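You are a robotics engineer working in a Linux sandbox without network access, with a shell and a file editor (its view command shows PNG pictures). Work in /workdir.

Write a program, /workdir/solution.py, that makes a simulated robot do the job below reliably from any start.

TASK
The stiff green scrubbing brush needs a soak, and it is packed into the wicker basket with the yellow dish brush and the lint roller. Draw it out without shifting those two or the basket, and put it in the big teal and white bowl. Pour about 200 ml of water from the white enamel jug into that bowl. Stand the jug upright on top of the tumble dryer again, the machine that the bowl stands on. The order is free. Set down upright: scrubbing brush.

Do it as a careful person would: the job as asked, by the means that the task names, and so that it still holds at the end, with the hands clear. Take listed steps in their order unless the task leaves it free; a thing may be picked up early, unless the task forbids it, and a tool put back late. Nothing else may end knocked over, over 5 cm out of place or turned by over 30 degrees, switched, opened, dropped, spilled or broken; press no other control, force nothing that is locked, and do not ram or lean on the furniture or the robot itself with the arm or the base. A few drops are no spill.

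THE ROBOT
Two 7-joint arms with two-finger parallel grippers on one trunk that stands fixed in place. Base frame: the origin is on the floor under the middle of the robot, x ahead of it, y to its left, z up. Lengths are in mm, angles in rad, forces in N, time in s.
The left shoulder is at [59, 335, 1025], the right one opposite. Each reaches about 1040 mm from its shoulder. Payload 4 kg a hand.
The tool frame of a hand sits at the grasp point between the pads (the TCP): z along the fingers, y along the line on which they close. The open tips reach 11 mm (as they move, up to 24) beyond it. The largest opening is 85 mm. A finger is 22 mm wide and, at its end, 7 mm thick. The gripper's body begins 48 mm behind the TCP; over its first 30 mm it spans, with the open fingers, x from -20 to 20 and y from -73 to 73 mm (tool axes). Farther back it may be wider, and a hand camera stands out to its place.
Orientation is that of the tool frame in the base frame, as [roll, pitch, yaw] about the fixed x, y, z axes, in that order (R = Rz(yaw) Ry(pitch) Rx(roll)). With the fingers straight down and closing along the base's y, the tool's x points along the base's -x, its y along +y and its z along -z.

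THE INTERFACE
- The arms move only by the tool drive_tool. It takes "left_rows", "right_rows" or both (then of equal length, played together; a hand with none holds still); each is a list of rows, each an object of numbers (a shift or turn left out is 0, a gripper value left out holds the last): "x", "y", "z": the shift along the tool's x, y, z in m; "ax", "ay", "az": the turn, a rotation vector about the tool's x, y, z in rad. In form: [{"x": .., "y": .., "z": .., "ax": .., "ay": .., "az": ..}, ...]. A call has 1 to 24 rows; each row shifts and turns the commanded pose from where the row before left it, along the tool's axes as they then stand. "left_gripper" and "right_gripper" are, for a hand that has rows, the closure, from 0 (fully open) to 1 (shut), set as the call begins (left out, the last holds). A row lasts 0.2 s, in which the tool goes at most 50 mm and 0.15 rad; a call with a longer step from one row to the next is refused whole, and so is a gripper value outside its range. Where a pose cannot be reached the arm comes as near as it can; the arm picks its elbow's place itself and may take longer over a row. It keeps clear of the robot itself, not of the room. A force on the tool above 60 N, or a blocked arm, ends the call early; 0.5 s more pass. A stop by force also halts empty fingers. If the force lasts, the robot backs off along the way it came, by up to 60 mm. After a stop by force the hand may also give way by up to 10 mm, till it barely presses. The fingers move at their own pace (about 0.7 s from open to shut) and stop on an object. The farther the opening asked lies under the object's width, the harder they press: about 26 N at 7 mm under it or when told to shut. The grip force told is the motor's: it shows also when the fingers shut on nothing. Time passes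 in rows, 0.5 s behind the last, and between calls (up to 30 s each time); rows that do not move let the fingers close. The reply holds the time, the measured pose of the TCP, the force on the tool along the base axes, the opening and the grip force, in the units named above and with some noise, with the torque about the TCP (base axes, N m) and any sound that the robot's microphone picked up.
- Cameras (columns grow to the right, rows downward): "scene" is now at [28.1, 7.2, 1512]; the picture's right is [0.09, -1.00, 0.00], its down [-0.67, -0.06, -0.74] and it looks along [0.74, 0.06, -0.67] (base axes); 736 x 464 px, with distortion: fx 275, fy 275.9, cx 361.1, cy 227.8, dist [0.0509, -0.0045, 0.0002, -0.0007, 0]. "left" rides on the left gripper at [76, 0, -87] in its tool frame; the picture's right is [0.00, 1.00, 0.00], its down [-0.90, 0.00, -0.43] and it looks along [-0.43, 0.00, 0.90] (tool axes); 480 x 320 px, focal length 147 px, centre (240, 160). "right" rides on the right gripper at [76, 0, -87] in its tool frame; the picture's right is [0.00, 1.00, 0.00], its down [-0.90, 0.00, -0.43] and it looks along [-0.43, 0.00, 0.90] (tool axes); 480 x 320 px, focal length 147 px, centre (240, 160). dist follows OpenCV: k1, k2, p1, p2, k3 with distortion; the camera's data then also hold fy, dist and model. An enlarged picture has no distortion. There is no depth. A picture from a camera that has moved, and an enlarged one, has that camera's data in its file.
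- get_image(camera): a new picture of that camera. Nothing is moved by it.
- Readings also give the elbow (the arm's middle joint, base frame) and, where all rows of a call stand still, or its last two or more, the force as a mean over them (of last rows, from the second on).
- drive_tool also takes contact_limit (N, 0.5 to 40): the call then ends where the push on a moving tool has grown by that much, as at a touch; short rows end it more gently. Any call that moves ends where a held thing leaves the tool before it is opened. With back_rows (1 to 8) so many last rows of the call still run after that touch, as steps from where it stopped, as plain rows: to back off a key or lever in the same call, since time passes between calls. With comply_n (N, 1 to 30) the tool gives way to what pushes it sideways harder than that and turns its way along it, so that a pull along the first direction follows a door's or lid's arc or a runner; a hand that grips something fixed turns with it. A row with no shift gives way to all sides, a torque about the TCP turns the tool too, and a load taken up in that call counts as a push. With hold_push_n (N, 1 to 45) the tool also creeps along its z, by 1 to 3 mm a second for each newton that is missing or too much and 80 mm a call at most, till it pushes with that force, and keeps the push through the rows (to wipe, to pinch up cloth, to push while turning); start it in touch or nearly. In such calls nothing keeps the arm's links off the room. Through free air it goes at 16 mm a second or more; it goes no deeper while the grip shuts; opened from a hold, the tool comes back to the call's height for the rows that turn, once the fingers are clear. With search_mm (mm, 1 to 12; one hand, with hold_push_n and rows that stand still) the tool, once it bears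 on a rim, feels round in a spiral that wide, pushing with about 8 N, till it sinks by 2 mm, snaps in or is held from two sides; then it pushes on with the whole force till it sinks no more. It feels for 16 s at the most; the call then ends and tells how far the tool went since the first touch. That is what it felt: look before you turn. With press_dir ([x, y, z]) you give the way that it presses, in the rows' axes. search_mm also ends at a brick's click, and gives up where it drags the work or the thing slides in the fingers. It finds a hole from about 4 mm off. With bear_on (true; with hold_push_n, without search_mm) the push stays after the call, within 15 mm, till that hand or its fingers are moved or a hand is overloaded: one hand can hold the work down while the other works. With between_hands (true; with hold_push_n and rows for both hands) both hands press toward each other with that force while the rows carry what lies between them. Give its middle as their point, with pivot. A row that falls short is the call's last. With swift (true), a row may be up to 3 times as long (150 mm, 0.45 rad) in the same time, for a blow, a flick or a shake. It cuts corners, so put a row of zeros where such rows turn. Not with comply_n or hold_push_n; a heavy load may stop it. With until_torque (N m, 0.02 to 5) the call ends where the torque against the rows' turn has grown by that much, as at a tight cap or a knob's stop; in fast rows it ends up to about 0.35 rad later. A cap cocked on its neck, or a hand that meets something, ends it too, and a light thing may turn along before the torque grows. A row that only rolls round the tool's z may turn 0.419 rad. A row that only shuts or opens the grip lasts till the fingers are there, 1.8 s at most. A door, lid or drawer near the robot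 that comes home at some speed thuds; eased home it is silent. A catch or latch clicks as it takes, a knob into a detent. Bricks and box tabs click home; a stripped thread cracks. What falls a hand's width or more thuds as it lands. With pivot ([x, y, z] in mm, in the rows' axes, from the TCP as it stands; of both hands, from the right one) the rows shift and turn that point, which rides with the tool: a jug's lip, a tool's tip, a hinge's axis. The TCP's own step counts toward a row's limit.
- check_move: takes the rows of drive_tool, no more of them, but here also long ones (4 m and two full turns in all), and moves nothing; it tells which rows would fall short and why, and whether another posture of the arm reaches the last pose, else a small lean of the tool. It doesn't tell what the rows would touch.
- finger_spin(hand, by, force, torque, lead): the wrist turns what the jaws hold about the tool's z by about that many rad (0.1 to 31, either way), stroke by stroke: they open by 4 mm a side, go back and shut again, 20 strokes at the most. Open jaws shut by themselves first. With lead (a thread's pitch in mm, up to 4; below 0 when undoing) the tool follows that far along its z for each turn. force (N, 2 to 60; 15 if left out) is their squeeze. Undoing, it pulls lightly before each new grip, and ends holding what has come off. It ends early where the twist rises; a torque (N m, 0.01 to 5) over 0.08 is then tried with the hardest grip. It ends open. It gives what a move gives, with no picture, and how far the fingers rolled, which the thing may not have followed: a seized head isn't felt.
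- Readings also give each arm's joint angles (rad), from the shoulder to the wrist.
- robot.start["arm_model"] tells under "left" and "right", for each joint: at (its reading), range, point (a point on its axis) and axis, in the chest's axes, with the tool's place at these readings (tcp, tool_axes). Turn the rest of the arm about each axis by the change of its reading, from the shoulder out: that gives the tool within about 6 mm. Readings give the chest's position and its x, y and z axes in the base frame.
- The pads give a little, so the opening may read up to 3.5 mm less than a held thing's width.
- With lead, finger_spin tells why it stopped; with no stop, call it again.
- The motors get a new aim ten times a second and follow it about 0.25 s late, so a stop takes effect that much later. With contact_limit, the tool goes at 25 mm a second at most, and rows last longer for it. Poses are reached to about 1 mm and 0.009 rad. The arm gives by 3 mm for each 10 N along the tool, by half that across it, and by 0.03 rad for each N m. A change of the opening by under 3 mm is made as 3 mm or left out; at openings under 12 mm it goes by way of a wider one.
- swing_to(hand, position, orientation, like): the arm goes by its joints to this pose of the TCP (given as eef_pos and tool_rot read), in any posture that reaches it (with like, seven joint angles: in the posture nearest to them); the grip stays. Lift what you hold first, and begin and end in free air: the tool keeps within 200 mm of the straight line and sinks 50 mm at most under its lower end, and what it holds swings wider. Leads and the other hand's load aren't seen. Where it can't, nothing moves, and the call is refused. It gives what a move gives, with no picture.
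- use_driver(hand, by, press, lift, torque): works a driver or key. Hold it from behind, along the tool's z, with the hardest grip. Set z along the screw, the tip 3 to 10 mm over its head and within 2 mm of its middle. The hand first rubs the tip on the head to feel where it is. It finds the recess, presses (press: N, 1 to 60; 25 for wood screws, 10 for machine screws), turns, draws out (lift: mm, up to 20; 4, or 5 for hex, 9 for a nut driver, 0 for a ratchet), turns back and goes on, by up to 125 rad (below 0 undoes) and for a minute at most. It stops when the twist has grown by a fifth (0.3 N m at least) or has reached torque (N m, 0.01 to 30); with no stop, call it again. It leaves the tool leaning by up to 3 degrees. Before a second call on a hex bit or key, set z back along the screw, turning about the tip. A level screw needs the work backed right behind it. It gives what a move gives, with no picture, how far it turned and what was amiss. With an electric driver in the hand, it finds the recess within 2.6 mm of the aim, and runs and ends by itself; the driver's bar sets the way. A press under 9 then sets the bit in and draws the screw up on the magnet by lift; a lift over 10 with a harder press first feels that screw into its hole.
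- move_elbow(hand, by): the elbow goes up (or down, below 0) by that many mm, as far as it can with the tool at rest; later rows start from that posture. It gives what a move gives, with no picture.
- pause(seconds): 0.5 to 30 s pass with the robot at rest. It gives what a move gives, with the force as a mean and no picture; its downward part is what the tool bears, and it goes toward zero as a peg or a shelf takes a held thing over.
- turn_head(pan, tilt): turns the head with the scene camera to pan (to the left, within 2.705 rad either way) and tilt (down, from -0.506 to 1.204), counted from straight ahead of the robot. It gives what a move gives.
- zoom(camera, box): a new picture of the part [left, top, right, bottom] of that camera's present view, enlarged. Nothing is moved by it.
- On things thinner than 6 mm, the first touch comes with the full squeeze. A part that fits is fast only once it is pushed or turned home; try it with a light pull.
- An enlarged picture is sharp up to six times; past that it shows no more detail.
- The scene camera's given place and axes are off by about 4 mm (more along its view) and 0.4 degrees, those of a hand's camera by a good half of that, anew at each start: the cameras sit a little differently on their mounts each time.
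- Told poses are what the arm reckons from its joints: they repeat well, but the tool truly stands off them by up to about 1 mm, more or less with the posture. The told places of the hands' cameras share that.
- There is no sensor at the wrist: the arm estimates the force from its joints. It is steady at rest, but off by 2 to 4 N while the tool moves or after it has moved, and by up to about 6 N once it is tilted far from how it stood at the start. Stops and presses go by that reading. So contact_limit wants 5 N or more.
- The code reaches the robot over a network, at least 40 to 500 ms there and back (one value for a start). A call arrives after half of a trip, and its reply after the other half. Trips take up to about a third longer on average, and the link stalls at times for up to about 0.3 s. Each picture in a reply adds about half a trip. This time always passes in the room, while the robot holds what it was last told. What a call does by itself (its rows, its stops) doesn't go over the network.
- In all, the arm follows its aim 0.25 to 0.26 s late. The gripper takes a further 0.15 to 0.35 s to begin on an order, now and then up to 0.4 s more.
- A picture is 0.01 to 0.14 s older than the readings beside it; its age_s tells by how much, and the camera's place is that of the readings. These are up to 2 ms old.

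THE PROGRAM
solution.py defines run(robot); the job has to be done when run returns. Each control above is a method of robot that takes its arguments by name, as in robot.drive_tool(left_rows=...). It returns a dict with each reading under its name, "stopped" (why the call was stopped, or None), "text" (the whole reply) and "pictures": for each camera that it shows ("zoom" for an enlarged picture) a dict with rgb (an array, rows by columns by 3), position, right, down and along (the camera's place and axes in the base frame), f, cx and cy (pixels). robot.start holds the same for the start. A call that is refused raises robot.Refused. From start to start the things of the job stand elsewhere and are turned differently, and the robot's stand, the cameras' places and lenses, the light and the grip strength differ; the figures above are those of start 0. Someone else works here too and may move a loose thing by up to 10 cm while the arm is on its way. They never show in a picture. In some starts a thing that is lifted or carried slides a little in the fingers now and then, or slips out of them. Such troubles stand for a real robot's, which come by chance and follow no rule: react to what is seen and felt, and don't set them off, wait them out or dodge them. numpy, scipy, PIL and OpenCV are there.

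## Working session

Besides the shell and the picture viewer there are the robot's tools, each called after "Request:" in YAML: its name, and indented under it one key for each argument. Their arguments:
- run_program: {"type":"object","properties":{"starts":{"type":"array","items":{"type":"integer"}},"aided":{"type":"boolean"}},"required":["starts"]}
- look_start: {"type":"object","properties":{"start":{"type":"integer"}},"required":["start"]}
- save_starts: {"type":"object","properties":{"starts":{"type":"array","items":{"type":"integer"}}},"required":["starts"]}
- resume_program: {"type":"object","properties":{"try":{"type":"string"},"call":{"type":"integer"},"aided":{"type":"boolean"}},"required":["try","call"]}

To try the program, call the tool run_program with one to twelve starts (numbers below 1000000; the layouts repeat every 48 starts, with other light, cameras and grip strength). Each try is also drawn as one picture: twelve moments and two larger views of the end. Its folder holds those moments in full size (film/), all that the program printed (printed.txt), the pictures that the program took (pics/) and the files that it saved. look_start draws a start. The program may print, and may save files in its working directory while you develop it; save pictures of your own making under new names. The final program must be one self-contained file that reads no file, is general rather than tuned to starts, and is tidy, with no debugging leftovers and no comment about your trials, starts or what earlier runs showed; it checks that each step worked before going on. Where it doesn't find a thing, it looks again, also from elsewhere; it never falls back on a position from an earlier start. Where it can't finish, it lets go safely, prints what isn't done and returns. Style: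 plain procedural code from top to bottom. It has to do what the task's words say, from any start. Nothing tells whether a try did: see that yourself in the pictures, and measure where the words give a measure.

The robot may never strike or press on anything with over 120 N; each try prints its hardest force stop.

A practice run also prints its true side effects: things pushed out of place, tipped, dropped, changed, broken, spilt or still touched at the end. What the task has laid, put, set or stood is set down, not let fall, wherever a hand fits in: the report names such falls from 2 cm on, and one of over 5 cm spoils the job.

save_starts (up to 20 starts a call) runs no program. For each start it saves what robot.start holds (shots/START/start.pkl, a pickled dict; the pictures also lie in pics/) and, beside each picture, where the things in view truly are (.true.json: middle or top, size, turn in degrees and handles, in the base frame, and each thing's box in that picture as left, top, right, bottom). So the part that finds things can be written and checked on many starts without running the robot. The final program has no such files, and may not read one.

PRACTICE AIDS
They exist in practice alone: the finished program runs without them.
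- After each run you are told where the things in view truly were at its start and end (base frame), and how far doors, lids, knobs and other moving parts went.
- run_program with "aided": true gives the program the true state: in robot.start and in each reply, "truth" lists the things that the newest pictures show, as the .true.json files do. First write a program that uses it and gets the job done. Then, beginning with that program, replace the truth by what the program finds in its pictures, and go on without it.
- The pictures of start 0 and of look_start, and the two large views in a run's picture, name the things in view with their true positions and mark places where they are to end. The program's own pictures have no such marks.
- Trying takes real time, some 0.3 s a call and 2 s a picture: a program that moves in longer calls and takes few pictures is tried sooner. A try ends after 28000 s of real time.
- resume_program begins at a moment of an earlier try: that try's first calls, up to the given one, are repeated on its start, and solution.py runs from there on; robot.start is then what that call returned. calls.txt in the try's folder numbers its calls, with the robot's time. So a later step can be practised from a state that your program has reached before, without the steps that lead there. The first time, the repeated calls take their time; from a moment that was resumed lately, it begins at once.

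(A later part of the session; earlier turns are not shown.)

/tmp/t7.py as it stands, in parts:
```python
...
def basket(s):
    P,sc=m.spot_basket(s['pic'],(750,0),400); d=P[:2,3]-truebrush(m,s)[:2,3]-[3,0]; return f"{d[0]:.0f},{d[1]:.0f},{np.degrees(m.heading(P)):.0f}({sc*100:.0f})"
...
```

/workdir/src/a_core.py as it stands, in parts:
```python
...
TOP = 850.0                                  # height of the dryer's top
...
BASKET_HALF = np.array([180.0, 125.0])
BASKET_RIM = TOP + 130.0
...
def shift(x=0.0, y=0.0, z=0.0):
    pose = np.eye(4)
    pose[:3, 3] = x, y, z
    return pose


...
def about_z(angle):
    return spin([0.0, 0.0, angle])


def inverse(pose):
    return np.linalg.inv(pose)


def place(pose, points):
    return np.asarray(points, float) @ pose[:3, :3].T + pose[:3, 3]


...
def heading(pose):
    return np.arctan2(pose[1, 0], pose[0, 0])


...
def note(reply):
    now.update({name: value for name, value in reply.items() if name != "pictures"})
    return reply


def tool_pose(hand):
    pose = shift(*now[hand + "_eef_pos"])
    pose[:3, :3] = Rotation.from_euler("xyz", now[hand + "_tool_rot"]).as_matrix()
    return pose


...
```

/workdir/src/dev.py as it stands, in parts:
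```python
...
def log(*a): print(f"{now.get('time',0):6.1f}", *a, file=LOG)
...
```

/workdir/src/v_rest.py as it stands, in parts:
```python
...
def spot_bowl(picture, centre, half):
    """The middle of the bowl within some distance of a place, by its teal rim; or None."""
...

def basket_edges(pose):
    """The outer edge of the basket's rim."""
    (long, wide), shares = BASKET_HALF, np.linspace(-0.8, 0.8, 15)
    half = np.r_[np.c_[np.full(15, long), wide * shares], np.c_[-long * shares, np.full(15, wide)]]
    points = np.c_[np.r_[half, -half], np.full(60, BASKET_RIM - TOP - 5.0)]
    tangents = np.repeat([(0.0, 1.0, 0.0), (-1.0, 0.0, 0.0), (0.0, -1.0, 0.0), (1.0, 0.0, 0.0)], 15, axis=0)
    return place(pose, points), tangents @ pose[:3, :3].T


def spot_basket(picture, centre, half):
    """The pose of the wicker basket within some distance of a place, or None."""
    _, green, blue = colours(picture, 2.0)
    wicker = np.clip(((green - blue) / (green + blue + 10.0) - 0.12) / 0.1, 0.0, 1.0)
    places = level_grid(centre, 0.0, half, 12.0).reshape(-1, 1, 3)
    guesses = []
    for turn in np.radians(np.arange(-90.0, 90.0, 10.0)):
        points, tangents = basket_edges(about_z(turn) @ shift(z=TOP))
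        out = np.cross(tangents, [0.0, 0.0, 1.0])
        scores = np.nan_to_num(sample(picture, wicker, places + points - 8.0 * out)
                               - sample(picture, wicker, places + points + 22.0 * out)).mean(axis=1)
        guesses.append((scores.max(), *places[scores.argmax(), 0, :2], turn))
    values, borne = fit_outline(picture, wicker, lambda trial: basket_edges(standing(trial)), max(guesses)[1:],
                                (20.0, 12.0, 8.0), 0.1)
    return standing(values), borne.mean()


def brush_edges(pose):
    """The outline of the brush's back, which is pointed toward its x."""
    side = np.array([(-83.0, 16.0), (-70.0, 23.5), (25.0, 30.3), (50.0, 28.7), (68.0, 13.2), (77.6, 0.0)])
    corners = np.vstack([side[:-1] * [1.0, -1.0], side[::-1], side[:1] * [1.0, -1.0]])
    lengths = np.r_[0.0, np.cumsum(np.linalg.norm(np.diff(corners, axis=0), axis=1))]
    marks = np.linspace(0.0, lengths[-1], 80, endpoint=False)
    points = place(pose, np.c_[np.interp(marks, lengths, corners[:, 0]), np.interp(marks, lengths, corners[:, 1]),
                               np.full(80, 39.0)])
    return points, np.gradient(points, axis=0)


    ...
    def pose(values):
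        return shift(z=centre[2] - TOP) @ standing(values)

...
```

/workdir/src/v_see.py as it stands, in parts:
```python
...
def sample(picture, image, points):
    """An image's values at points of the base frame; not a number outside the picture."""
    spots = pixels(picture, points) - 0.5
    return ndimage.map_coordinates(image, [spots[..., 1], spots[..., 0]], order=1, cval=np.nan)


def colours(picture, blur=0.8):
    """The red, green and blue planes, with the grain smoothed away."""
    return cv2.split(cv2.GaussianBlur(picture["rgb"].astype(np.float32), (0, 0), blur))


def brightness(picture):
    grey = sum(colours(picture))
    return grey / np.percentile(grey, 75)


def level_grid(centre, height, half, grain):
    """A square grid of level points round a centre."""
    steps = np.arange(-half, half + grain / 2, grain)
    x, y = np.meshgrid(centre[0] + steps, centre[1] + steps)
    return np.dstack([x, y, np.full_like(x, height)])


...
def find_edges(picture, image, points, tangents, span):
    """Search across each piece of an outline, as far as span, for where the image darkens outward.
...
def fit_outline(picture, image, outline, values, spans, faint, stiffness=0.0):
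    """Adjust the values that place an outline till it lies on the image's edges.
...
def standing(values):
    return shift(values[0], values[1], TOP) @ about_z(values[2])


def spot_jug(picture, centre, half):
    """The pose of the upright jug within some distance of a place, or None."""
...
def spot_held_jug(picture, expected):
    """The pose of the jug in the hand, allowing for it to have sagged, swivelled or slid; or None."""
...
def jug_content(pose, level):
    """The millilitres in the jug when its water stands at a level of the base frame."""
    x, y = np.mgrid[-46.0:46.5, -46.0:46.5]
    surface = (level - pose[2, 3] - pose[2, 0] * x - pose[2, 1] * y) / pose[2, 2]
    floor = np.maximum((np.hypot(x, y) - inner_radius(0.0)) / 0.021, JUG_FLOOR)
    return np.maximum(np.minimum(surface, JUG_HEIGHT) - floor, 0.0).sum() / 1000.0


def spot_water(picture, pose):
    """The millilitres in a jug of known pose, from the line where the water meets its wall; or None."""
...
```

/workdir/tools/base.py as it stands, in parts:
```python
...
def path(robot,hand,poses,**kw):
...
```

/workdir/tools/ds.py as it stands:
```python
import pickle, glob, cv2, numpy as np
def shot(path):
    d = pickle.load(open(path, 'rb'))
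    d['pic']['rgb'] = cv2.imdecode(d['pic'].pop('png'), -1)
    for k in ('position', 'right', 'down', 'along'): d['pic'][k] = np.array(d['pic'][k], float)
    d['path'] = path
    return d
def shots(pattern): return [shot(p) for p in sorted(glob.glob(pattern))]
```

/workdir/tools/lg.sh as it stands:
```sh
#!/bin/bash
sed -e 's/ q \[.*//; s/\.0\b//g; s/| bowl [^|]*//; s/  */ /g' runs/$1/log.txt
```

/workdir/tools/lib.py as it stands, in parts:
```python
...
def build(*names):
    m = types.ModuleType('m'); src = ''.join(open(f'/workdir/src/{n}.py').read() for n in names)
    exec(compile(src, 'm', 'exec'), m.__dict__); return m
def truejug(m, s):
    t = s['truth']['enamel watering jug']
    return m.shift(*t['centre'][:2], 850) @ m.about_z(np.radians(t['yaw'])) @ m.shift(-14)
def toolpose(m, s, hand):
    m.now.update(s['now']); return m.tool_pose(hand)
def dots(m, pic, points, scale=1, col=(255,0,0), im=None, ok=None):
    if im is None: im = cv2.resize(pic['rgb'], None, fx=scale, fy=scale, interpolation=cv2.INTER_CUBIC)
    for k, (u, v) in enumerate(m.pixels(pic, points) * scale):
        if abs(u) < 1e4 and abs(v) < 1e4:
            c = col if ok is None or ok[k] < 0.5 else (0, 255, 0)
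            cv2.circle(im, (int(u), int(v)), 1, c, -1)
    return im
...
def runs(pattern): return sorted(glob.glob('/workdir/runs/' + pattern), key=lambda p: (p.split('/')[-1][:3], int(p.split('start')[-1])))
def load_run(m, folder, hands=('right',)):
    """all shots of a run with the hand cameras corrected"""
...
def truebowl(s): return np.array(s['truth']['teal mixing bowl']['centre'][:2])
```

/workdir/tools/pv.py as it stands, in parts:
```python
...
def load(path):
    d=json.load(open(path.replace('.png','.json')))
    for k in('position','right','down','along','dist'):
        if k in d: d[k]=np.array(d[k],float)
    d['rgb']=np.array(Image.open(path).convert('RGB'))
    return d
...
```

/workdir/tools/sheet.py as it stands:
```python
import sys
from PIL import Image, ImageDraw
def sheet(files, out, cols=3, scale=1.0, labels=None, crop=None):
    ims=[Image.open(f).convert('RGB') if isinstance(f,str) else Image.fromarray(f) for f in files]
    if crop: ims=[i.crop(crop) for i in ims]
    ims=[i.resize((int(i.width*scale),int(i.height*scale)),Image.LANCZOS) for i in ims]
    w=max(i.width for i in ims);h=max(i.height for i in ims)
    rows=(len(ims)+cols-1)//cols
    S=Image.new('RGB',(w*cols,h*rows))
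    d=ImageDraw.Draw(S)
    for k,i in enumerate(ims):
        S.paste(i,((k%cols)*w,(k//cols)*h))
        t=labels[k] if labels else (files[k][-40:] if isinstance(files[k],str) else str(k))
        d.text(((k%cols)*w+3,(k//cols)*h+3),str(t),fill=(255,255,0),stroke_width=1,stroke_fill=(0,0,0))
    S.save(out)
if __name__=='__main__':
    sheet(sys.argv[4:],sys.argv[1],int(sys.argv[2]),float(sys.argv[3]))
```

View /workdir/runs/008_start2/film.png

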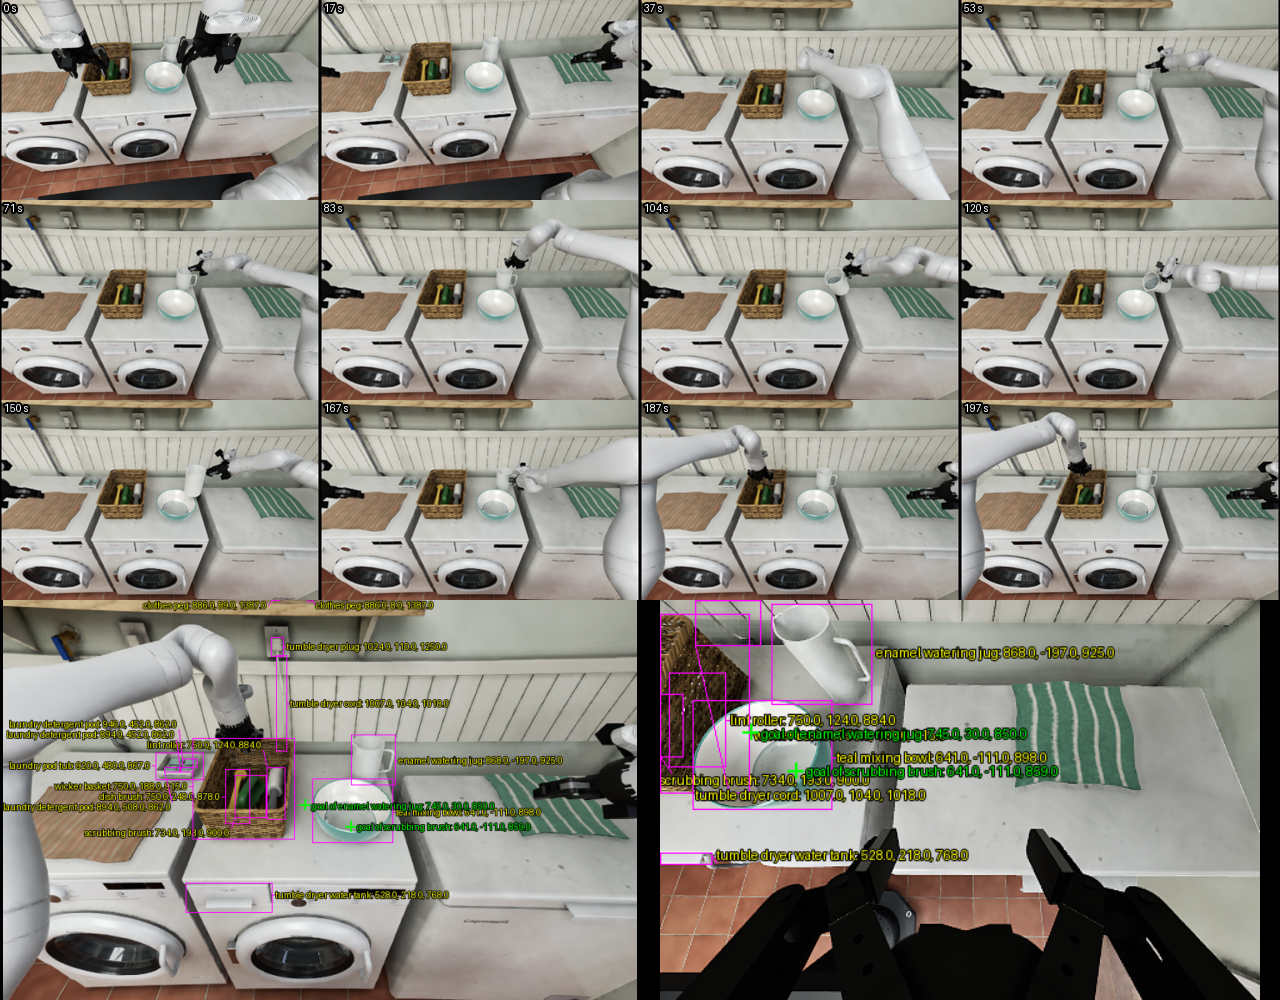

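```bash
cd /workdir; ls runs/012_start9 runs/008_start2/pics | head -80; cat > /tmp/t1.py <<'E'
import sys; sys.path.insert(0,'/workdir/tools')
from lib import *
m=build('a_core','v_see','v_rest')
ims=[];lab=[]
for f in runs('012_*'):
    L=shots(f+'/shot_*scenetop.pkl')
    for s in L[:1]:
        b=s['truth']['scrubbing brush']['centre']
        P=m.shift(b[0]+3,b[1],850)
        im=dots(m,s['pic'],m.basket_edges(P)[0],1,(255,0,0))
        Q,sup=m.spot_basket(s['pic'],(720,190),150)
        im=dots(m,s['pic'],m.basket_edges(Q)[0],1,(0,255,255),im=im)
        ims.append(im);lab.append(f[-8:]+f' {Q[:2,3]-P[:2,3]}')
print(ims[0].shape)
sheet(ims[4:10],'/workdir/view/a.png',3,0.85,lab[4:10])
E
python /tmp/t1.py
```

```text
runs/008_start2/pics:
000_left.json
000_left.png
000_right.json
000_right.png
000_scene.json
000_scene.png
003_zoom.json
003_zoom.png
006_zoom.json
006_zoom.png
008_scene.json
008_scene.png
009_zoom.json
009_zoom.png
011_zoom.json
011_zoom.png
018_right.json
018_right.png
021_right.json
021_right.png
024_right.json
024_right.png
030_zoom.json
030_zoom.png
034_right.json
034_right.png
038_right.json
038_right.png
040_right.json
040_right.png
047_zoom.json
047_zoom.png
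051_right.json
051_right.png
054_right.json
054_right.png
056_right.json
056_right.png
058_right.json
058_right.png
062_right.json
062_right.png
063_zoom.json
063_zoom.png
067_right.json
067_right.png
068_zoom.json
068_zoom.png
072_right.json
072_right.png
073_zoom.json
073_zoom.png
077_right.json
077_right.png
078_zoom.json
078_zoom.png
082_right.json
082_right.png
083_zoom.json
083_zoom.png
087_right.json
087_right.png
088_zoom.json
088_zoom.png
091_right.json
091_right.png
092_zoom.json
092_zoom.png
096_right.json
096_right.png
100_right.json
100_right.png
106_zoom.json
106_zoom.png
109_scene.json
109_scene.png
110_zoom.json
110_zoom.png
111_zoom.json
(461, 736, 3)
```

View /workdir/view/a.png

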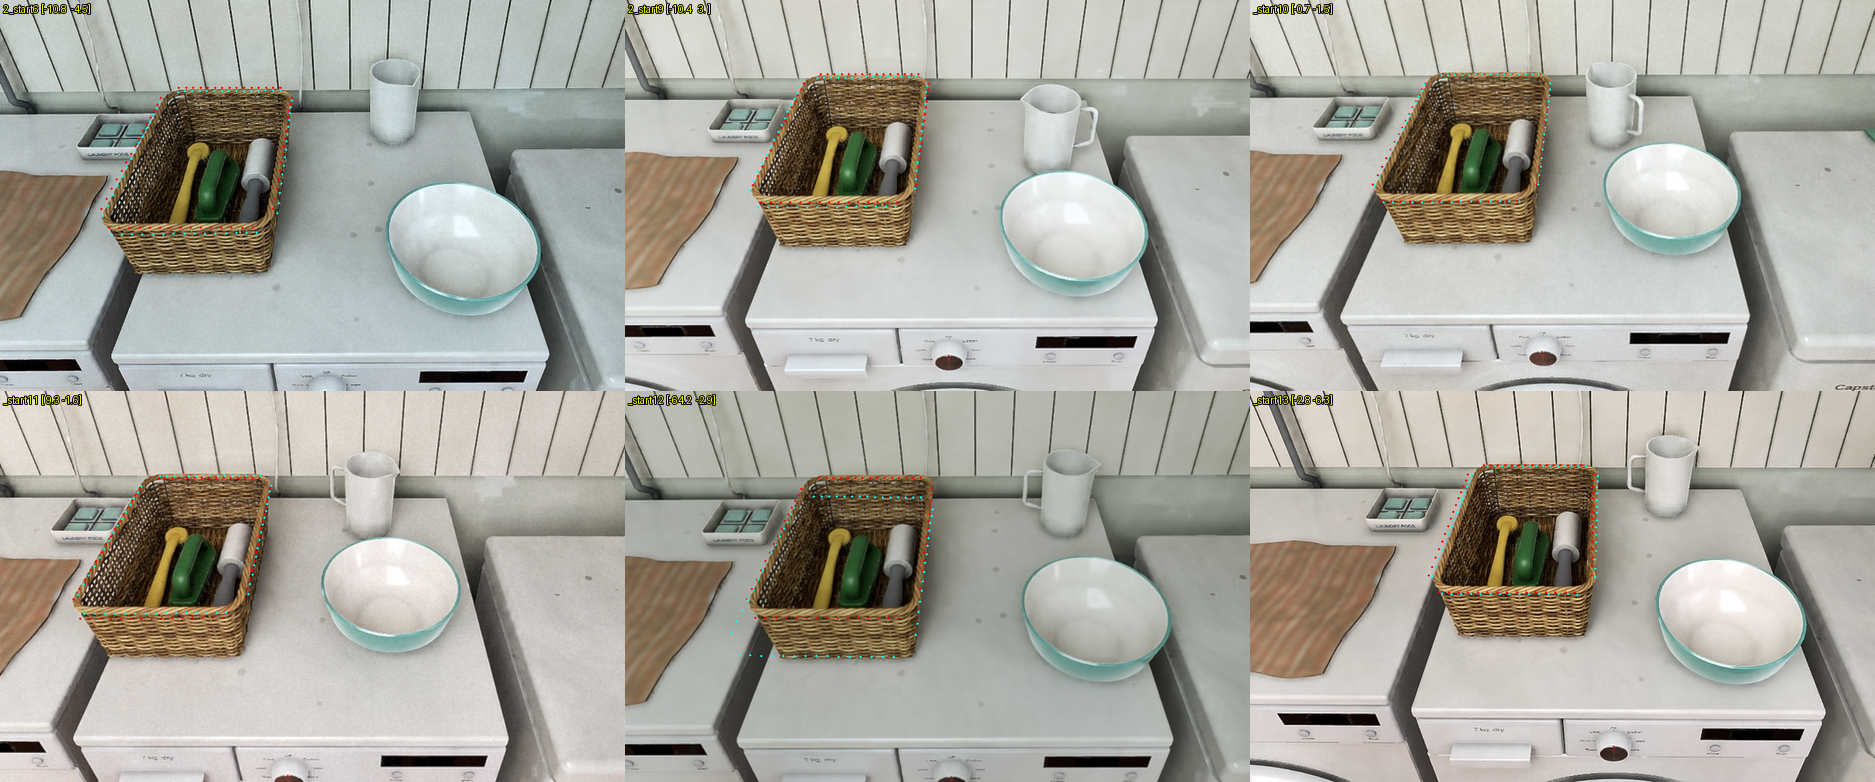

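```bash
cd /workdir; python - <<'E'
import re
s=open('src/v_rest.py').read()
a=s.index('def basket_edges'); b=s.index('def brush_edges')
s=s[:a]+'''def basket_edges(pose):
    """The basket's outline as the robot sees it: the foot on the near side, the rim on the other three."""
    (long, wide), shares = BASKET_HALF, np.linspace(-0.7, 0.7, 15)
    half = np.r_[np.c_[np.full(15, long), wide * shares], np.c_[-long * shares, np.full(15, wide)]]
    points = np.c_[np.r_[half, -half], np.full(60, BASKET_RIM - TOP - 5.0)]
    points[30:45] *= [0.91, 0.91, 0.0]
    tangents = np.repeat([(0.0, 1.0, 0.0), (-1.0, 0.0, 0.0), (0.0, -1.0, 0.0), (1.0, 0.0, 0.0)], 15, axis=0)
    return place(pose, points), tangents @ pose[:3, :3].T


def spot_basket(picture, centre, half):
    """The pose of the wicker basket within some distance of a place, or None."""
    _, green, blue = colours(picture, 2.0)
    wicker = np.clip(((green - blue) / (green + blue + 10.0) - 0.12) / 0.1, 0.0, 1.0)
    places = level_grid(centre, 0.0, half, 12.0).reshape(-1, 1, 3)
    guesses = []
    for turn in np.radians(np.arange(-40.0, 41.0, 8.0)):
        points, tangents = basket_edges(about_z(turn) @ shift(z=TOP))
        out = np.cross(tangents, [0.0, 0.0, 1.0])
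        scores = np.nan_to_num(sample(picture, wicker, places + points - 10.0 * out)
                               - sample(picture, wicker, places + points + 18.0 * out)).mean(axis=1)
        guesses.append((scores.max(), *places[scores.argmax(), 0, :2], turn))
    values, borne = fit_outline(picture, wicker, lambda trial: basket_edges(standing(trial)), max(guesses)[1:],
                                (20.0, 12.0, 10.0), 0.1)
    return standing(values), borne.mean()


'''+s[b:]
open('src/v_rest.py','w').write(s)
E
cat > /tmp/t1.py <<'E'
import sys; sys.path.insert(0,'/workdir/tools')
from lib import *
m=build('a_core','v_see','v_rest')
for f in runs('012_*'):
    L=shots(f+'/shot_*scenetop.pkl')
    for s in L[:1]:
        b=s['truth']['scrubbing brush']['centre']
        P=m.shift(b[0]+3,b[1],850)
        t=time.time()
        Q,sup=m.spot_basket(s['pic'],(720,170),240)
        t=time.time()-t
        pic=s['pic']
        _, green, blue = m.colours(pic, 2.0)
        wicker = np.clip(((green - blue) / (green + blue + 10.0) - 0.12) / 0.1, 0.0, 1.0)
        o=m.find_edges(pic,wicker,*m.basket_edges(P),25.0)[1].reshape(4,15)
        B,sb=m.spot_bowl(pic,(620,-60),330)
        print(f[-8:],Q[:2,3]-P[:2,3],round(np.degrees(m.heading(Q)),1),round(sup,2),round(t,2),np.median(o,axis=1), 'bowl',B[:2,3]-truebowl(s),B[2,3],round(sb,2))
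E
python /tmp/t1.py
```

```text
2_start0 [-14.5  -5.2] -2.6 0.56 0.16 [-8.3 -8.3 -6.2 -2.1] bowl [ 3.5 -1.1] 840.8747379071988 0.8
2_start1 [ 7.2 -0.9] 0.1 0.99 0.12 [ 0.  -4.2 -6.2  0. ] bowl [-5.7 -0.6] 850.1732110448036 0.83
2_start4 [ 0.8 -5.9] 0.4 0.49 0.11 [ -8.3 -14.6  -2.1   6.3] bowl [-4.9 -7. ] 843.8136039087526 0.8
2_start5 [ 4.8 -0.8] -0.2 0.98 0.12 [ 0.  -4.2 -4.2  0. ] bowl [-9.1 -0.8] 851.8270467330548 0.8
2_start6 [ 5.8 -4. ] 1.6 0.67 0.14 [-6.2 -8.3 -6.2  4.2] bowl [-3.5 -3.3] 851.1863071902667 0.86
2_start9 [9.6 3.1] 0.6 0.69 0.12 [-4.2 -2.1 -6.2 -4.2] bowl [1.4 1.7] 846.2878258522917 0.84
_start10 [14.7 -1.5] 0.8 0.69 0.11 [  0.   -6.2 -12.5   2.1] bowl [ 1.5 -1.3] 851.9906348858291 0.76
_start11 [17.  -3.7] 2.0 0.92 0.12 [  4.2  -2.1 -14.6   8.3] bowl [ 2.4 -0.1] 854.0837035973003 0.76
_start12 [14.7 -2.6] -0.0 0.98 0.11 [  4.2  -4.2 -12.5   2.1] bowl [-0.5 -2.9] 856.8452702495737 0.8
_start13 [10.2 -6.8] -0.7 0.82 0.11 [ -2.1 -12.5  -8.3   6.3] bowl [-5.8 -7. ] 852.7294550886031 0.81
_start15 [10.6  2.3] -0.0 0.69 0.11 [-2.1 -2.1 -8.3 -4.2] bowl [-3.7  0.2] 850.6748362367587 0.76
_start16 [ 7.5 -6.5] -0.4 0.65 0.11 [-4.2 -6.2 -6.2  4.2] bowl [-3.4 -1.9] 850.4835166967346 0.84
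```

```bash
cd /workdir; sed -i 's/points\[30:45\] \*= \[0.91, 0.91, 0.0\]/points[30:45] *= [0.87, 0.87, 0.0]/' src/v_rest.py; cat > /tmp/t2.py <<'E'
import sys; sys.path.insert(0,'/workdir/tools')
from lib import *
m=build('a_core','v_see','v_rest')
ims=[];lab=[]
for f in ('008_start2','008_start8'):
    L=load_run(m,'/workdir/runs/'+f)
    B=[s for s in L if s['tag']=='bowl']
    for s in B[3:]:
        ims.append(s['pic']['rgb']);lab.append(s['path'][-30:])
    held=None
    for s in L:
        if s['tag']=='jugtop':
            J,sup=m.spot_jug(s['pic'],truejug(m,s)[:2,3],40); print(f,s['tag'],np.round(m.spot_water(s['pic'],J),1))
        if s['tag']=='gripped': held=m.inverse(toolpose(m,s,'right'))@J
        if s['tag'].startswith('held'):
            T=toolpose(m,s,'right'); P,sup=m.spot_held_jug(s['pic'],T@held); held=m.inverse(T)@P
            t=s['truth']['enamel watering jug']['tilt']
            print(f,s['tag'],round(sup),round(np.degrees(np.arccos(P[2,2])),1),t,np.round(m.spot_water(s['pic'],P),1),'brim model',round(m.jug_content(P,m.place(P,[-46,0,150])[2])))
sheet(ims,'/workdir/view/a.png',5,0.5,lab)
E
python /tmp/t2.py
```

```text
008_start2 jugtop [459.7  48.4 933.8]
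008_start2 jugtop [462.5  48.4 934.2]
008_start2 jugtop [464.1  49.4 934.5]
008_start2 held0 122 1.9 2 [ 467.9   27.5 1049.3] brim model 875
008_start2 held35 135 35.2 36 [ 468.7   32.7 1027. ] brim model 676
008_start2 held50 133 50.3 51 [ 460.3   13.8 1015. ] brim model 535
008_start2 held56 136 56.3 57 [ 450.4    6.9 1014.4] brim model 454
008_start2 held62 135 62.5 63 [ 356.7    9.9 1007.9] brim model 346
008_start2 held68 128 68.0 69 [ 249.     4.9 1001.2] brim model 248
008_start2 held74 128 74.0 75 [156.1   5.9 994.6] brim model 152
008_start2 heldback 110 2.8 2 [ 667.4    9.7 1080.8] brim model 881
008_start2 jugtop [145.   20.8 881.8]
008_start8 jugtop [412.5  44.2 926.2]
008_start8 jugtop [414.1  39.3 926.4]
008_start8 held0 106 1.2 2 [ 415.6   26.  1038. ] brim model 878
008_start8 held35 124 35.0 36 [ 423.5   28.7 1018.2] brim model 680
008_start8 held50 122 50.2 51 [ 407.4   15.7 1008.5] brim model 537
008_start8 held56 118 55.8 57 [ 416.8   14.7 1009.6] brim model 461
008_start8 held62 116 62.2 63 [ 354.5    9.8 1006.3] brim model 351
008_start8 held68 123 68.5 69 [235.9   3.9 998. ] brim model 239
008_start8 held74 111 73.8 74 [142.8   8.8 993.6] brim model 154
008_start8 heldback 95 3.6 2 [ 646.2   10.1 1076.5] brim model 882
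008_start8 jugtop [152.7  19.6 883.2]
```

View /workdir/view/a.png

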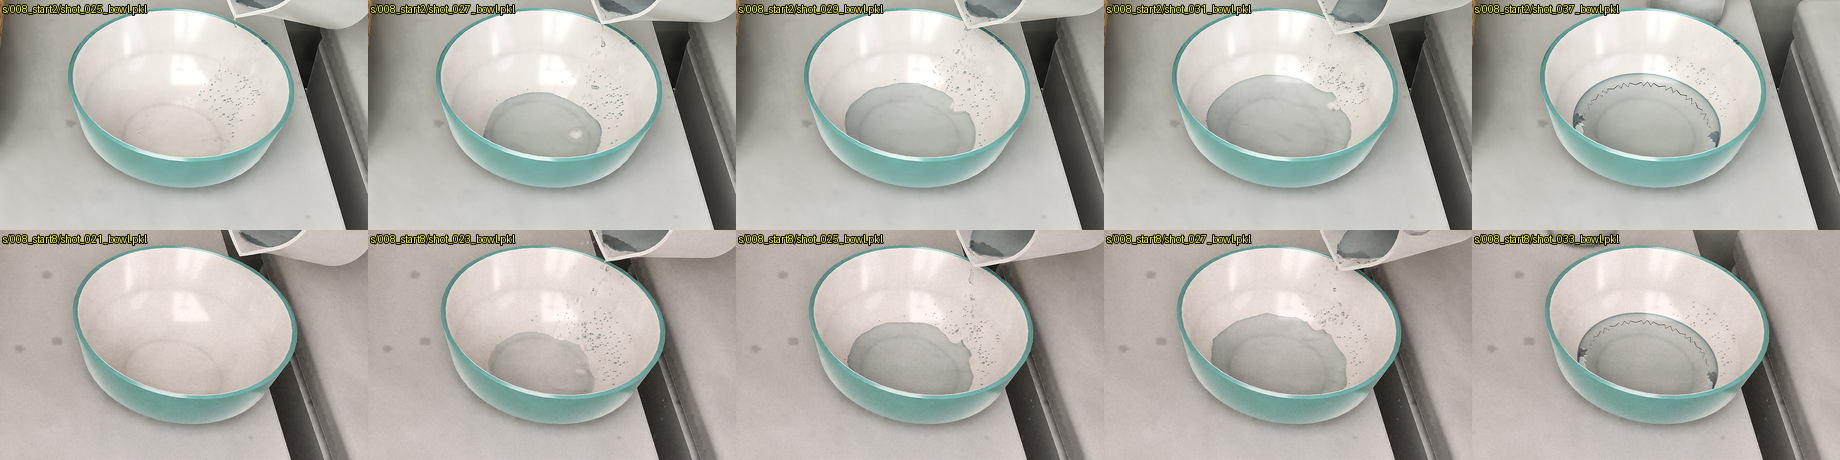

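```bash
cd /workdir; cat > /tmp/t3.py <<'E'
import sys; sys.path.insert(0,'/workdir/tools')
from lib import *
import pickle
m=build('a_core','v_see','v_rest')
DX={0:795,1:795,4:795,5:795,6:695,9:745,10:745,11:695,12:695,13:745,15:795,16:745}
def back_edge(picture, basket):
    x, y = np.meshgrid(basket[0,3] + np.arange(120.0, 520.0, 2.0), basket[1,3] - np.arange(150.0, 330.0, 6.0))
    grey = np.log(m.sample(picture, m.brightness(picture), np.dstack([x, y, np.full_like(x, 850)]))+0.01)
    drops = np.median(np.nan_to_num(grey[:, :-6] - grey[:, 6:]), axis=0)
    return x[0, drops.argmax()+3], drops.max(), np.sort(drops[np.abs(np.arange(len(drops))-drops.argmax())>10])[-1]
for f in runs('012_*'):
    s=shots(f+'/shot_*scenetop.pkl')[0]; k=int(f.split('start')[-1])
    Q,sup=m.spot_basket(s['pic'],(720,170),240)
    e=back_edge(s['pic'],Q)
    b=s['truth']['scrubbing brush']['centre']
    print(k,e[0]-DX[k]-275,np.round(e[1:],2).tolist(), Q[:2,3]-[b[0]+3,b[1]], round(sup,2))
for k in range(20):
    d=pickle.load(open(f'/workdir/shots/{k}/start.pkl','rb')); m.note(d)
    o=[]
    for h in ('left','right'):
        p=d['pictures'][h];T=m.tool_pose(h)
        o+=[m.place(m.inverse(T),p['position']),(T[:3,:3].T@p['along']*100).round(),p['f'],p['rgb'].shape[:2]]
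    if k%4==0: print(k,*o)
print(d['pictures']['left'].keys(), d['pictures']['scene'].keys())
E
python /tmp/t3.py; tools/lg.sh 008_start2 | grep -n -i -E "pinch|gripped|brush|!" | head -40; grep -B2 -A1 -E "shot [0-9]+ (pinch|gripped|brushgrip)" runs/008_start8/log.txt | cut -c1-120
```

```text
0 -6.171134002797544 [0.7900000214576721, 0.09000000357627869] [ 1.8 -5.1] 0.5
1 2.122960499180408 [0.8500000238418579, 0.07000000029802322] [ 0.1 -1. ] 0.99
4 -10.902630264193704 [0.6700000166893005, 0.07999999821186066] [-6.9 -6. ] 0.74
5 90.73994503557515 [0.09000000357627869, 0.07000000029802322] [-1.3 -1.2] 0.98
6 4.34610986906182 [0.8199999928474426, 0.07999999821186066] [-1.7 -5.9] 0.98
9 -0.1930629255932672 [0.7400000095367432, 0.05000000074505806] [1.8 3. ] 0.8
10 172.86448326871096 [0.009999999776482582, 0.009999999776482582] [ 6.9 -1.7] 0.93
11 20.79632296952775 [0.7599999904632568, 0.019999999552965164] [10.8 -1.8] 0.87
12 19.625432644197872 [0.800000011920929, 0.05000000074505806] [ 7.6 -2.9] 0.98
13 -111.46202050933437 [0.03999999910593033, 0.029999999329447746] [ 2.5 -6.6] 0.9
15 4.634912065298067 [0.800000011920929, 0.07999999821186066] [2.6 2.2] 0.95
16 3.7787293309709185 [0.8399999737739563, 0.10000000149011612] [-0.2 -6.2] 0.91
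0 [ 75.6   1.  -87.6] [-43.  -0.  90.] 147.3 (320, 480) [ 75.5  -0.7 -86.4] [-43.   0.  90.] 147.3 (320, 480)
4 [ 76.1  -0.7 -87.6] [-43.  -0.  90.] 147.3 (320, 480) [ 75.5   0.9 -86.7] [-43.  -0.  90.] 147.3 (320, 480)
8 [ 75.1   0.2 -87.8] [-43.   0.  90.] 147.3 (320, 480) [ 76.   -0.4 -86.6] [-43.   0.  90.] 147.3 (320, 480)
12 [ 75.4  -0.9 -87.9] [-43.   0.  90.] 147.3 (320, 480) [ 76.5   0.7 -86.6] [-43.  -0.  90.] 147.3 (320, 480)
16 [ 75.8  -1.1 -88.1] [-43.  -0.  90.] 147.3 (320, 480) [ 75.9   0.8 -86.5] [-43.   0.  90.] 147.3 (320, 480)
dict_keys(['position', 'right', 'down', 'along', 'f', 'cx', 'cy', 'age_s', 'rgb']) dict_keys(['position', 'right', 'down', 'along', 'f', 'cx', 'cy', 'fy', 'dist', 'model', 'age_s', 'rgb'])
2: 9.2 shot 1 fingersright | jug [873, -176, 925] y125 t0 | brush [747, 188, 900] y0 t0
4: 17 shot 2 fingersleft | jug [873, -176, 925] y125 t0 | brush [747, 188, 900] y0 t0
5: 18.5 shot 3 scene | jug [873, -176, 925] y125 t0 | brush [747, 188, 900] y0 t0
6: 18.5 shot 4 scenejug | jug [873, -176, 925] y125 t0 | brush [747, 188, 900] y0 t0
8: 22.3 shot 5 jugtop | jug [873, -176, 925] y125 t0 | brush [747, 188, 900] y0 t0
16: 36.5 shot 6 prepinch | jug [873, -176, 925] y125 t0 | brush [747, 188, 900] y0 t0
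20: 41.1 shot 7 pinch | jug [871, -177, 925] y126 t0 | brush [747, 188, 900] y0 t0
22: 46.6 shot 8 turned | jug [866, -189, 925] y-165 t0 | brush [747, 188, 900] y0 t0
27: 55.6 shot 9 jugtop | jug [866, -189, 925] y-165 t0 | brush [747, 188, 900] y0 t0
33: 61.5 shot 10 prepinch | jug [866, -189, 925] y-165 t0 | brush [747, 188, 900] y0 t0
37: 66.1 shot 11 pinch | jug [864, -189, 925] y-164 t0 | brush [747, 188, 900] y0 t0
39: 71 shot 12 turned | jug [873, -199, 925] y-105 t0 | brush [747, 188, 900] y0 t0
44: 79.7 shot 13 jugtop | jug [873, -199, 925] y-105 t0 | brush [747, 188, 900] y0 t0
49: 85.1 shot 14 pregrip | jug [873, -199, 925] y-105 t0 | brush [747, 188, 900] y0 t0
52: 88.3 shot 15 ingrip | jug [873, -199, 925] y-105 t0 | brush [747, 188, 900] y0 t0
54: 90.8 shot 16 gripped | jug [873, -200, 925] y-105 t0 | brush [747, 188, 900] y0 t0
56: 93 shot 17 lifted | jug [872, -201, 942] y-104 t1 | brush [747, 188, 900] y0 t0
59: 100 shot 18 held0 | jug [710, -218, 1039] y-50 t2 | brush [747, 188, 900] y0 t0
60: 100 shot 19 bowl | jug [710, -219, 1039] y-50 t2 | brush [747, 188, 900] y0 t0
62: 107.8 shot 20 held35 | jug [726, -242, 1027] y-49 t36 | brush [747, 188, 900] y0 t0
63: 107.8 shot 21 bowl | jug [726, -242, 1027] y-49 t36 | brush [747, 188, 900] y0 t0
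65: 116.8 shot 22 held50 | jug [727, -242, 1021] y-48 t51 | brush [747, 188, 900] y0 t0
66: 116.8 shot 23 bowl | jug [727, -242, 1021] y-48 t51 | brush [747, 188, 900] y0 t0
68: 123.5 shot 24 held56 | jug [726, -241, 1023] y-47 t57 | brush [747, 188, 900] y0 t0
69: 123.5 shot 25 bowl | jug [726, -241, 1023] y-47 t57 | brush [747, 188, 900] y0 t0
71: 130.3 shot 26 held62 | jug [725, -239, 1025] y-46 t63 | brush [747, 188, 900] y0 t0
72: 130.3 shot 27 bowl | jug [725, -239, 1025] y-46 t63 | brush [747, 188, 900] y0 t0
74: 136.9 shot 28 held68 | jug [723, -236, 1029] y-44 t69 | brush [747, 188, 900] y0 t0
75: 136.9 shot 29 bowl | jug [723, -236, 1029] y-44 t69 | brush [747, 188, 900] y0 t0
77: 143.7 shot 30 held74 | jug [720, -232, 1032] y-40 t75 | brush [747, 188, 900] y0 t0
78: 143.7 shot 31 bowl | jug [720, -232, 1032] y-40 t75 | brush [747, 188, 900] y0 t0
81: 153.9 shot 32 heldback | jug [838, -206, 1041] y-101 t2 | brush [747, 188, 900] y0 t0
85: 160.1 shot 33 down | jug [868, -200, 926] y-101 t1 | brush [747, 188, 900] y0 t0
90: 171.7 shot 34 jugtop | jug [868, -197, 925] y-101 t0 | brush [747, 188, 900] y0 t0
92: 175.4 shot 35 scene | jug [868, -197, 925] y-101 t0 | brush [747, 188, 900] y0 t0
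93: 175.4 shot 36 scenejug | jug [868, -197, 925] y-101 t0 | brush [747, 188, 900] y0 t0
94: 175.4 shot 37 bowl | jug [868, -197, 925] y-101 t0 | brush [747, 188, 900] y0 t0
98: 181.9 shot 38 brushtop | jug [868, -197, 925] y-101 t0 | brush [747, 188, 900] y0 t0
101: 187 shot 39 prebrush | jug [868, -197, 925] y-101 t0 | brush [747, 188, 900] y0 t0
105: 194.3 shot 40 brushgrip | jug [868, -197, 925] y-101 t0 | brush [690, 189, 900] y-1 t0
  46.6 None
  48.9    r [ 870. -158. 1009.] err 0.0 0.000 F [0.5, -0.7, 1.9] w 5.9 24.1 q [ 0.45  1.03 -0.1   0.78  1.16  1.04 -1.52
  48.9 shot 7 pinch | jug [887.0, -128.0, 925.0] y-160.0 t0 | bowl [624.0, -167.0, 898.0] y159.0 t0 | brush [747.0, 200.
  54.5    r [ 915. -168. 1009.] err 0.9 0.009 F [0.7, -0.7, -1.6] w 5.5 23.4 q [-0.31  1.12 -1.07  1.02  1.06  0.41 -0.1
--
  73.4 shot 11 ingrip | jug [897.0, -138.0, 925.0] y-102.0 t0 | bowl [624.0, -167.0, 898.0] y159.0 t0 | brush [747.0, 20
  75.9    r [ 875. -205.  957.] err 0.0 0.000 F [0.6, 1.2, 1.3] w 9.0 24.7 q [ 0.12  0.86 -0.23  1.33  1.75  0.35 -1.78]
  75.9 shot 12 gripped | jug [896.0, -139.0, 925.0] y-102.0 t0 | bowl [624.0, -167.0, 898.0] y159.0 t0 | brush [747.0, 2
  78.7    r [ 876. -207.  975.] err 1.4 0.011 F [0.0, -1.5, -7.1] w 9.0 24.8 q [ 0.11  0.84 -0.24  1.31  1.62  0.37 -1.6
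--
 174.7 None
 177.0    l [742. 200. 940.] err 0.0 0.000 F [-1.1, 0.0, -2.4] w 25.7 25.1 q [-0.09  0.81 -0.65  1.26  0.79  0.87 -0.73]
 177.0 shot 36 brushgrip | jug [892.0, -137.0, 925.0] y-98.0 t0 | bowl [624.0, -167.0, 898.0] y159.0 t0 | brush [746.0, 
 180.2    l [ 742.  200. 1083.] err 0.9 0.005 F [0.4, -0.1, -4.4] w 25.7 24.5 q [-0.07  0.72 -0.73  0.93  0.68  1.23 -0.
```

```bash
cd /workdir; cat > /tmp/t3.py <<'E'
import sys; sys.path.insert(0,'/workdir/tools')
from lib import *
import pickle
m=build('a_core','v_see','v_rest')
DX={0:795,1:795,4:795,5:795,6:695,9:745,10:745,11:695,12:695,13:745,15:795,16:745}
def back_edge(picture, jug):
    x, y = np.meshgrid(jug[0,3] + np.arange(40.0, 330.0, 2.0), jug[1,3] + np.arange(-150.0, 150.0, 5.0))
    grey = np.log(m.sample(picture, m.brightness(picture), np.dstack([x, y, np.full_like(x, 850)]))+0.01)
    drops = np.percentile(np.nan_to_num(grey[:, :-6] - grey[:, 6:]), 75, axis=0)
    return x[0, drops.argmax()+3], drops.max(), np.sort(drops[np.abs(np.arange(len(drops))-drops.argmax())>10])[-1]
ims=[]
for f in runs('012_*'):
    L=load_run(m,f); k=int(f.split('start')[-1])
    o=[]
    for s in L:
        if s['tag'] in('nominal','jugtop'):
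            e=back_edge(s['pic'],truejug(m,s)); o+=[s['tag'],round(e[0]-DX[k]-275),np.round(e[1:],2)*100]
            if k in (5,6,13): ims.append(cv2.resize(s['pic']['rgb'],(480,320)))
    print(k,DX[k]+275-truejug(m,s)[0,3].round(),*o)
sheet(ims,'/workdir/view/a.png',4,1)
E
python /tmp/t3.py
```

```text
0 197.0 nominal 5 [130.  21.] jugtop 3 [163.  13.] jugtop 3 [148.   9.]
1 102.0 nominal 16 [69. 10.] jugtop 14 [150.  24.] jugtop 10 [280.  26.]
4 211.0 nominal 7 [121.  19.] jugtop 7 [146.  15.] jugtop 7 [136.  17.]
5 231.0 nominal 11 [98. 16.] jugtop 7 [131.  12.] jugtop 7 [139.  55.]
6 67.0 nominal 7 [134.  21.] jugtop 7 [308.  80.] jugtop 9 [246.  49.]
9 212.0 nominal 8 [142.  12.] jugtop 8 [138.  11.] jugtop 6 [141.   7.]
10 139.0 nominal 9 [164.  24.] jugtop 7 [268.   3.] jugtop 7 [228.   2.]
11 94.0 nominal 12 [160.   4.] jugtop 10 [256.  38.] jugtop 8 [251.  23.]
12 86.0 nominal 10 [47. 15.] jugtop 8 [129.  20.] jugtop 8 [219.  14.]
13 59.0 nominal 9 [120.  18.] jugtop 7 [304.  62.] jugtop 13 [91. 40.]
15 146.0 nominal 6 [168.  16.] jugtop 4 [244.   4.] jugtop 4 [269.  32.]
16 173.0 nominal 9 [119.  17.] jugtop 7 [180.  13.] jugtop 5 [161.   4.]
```

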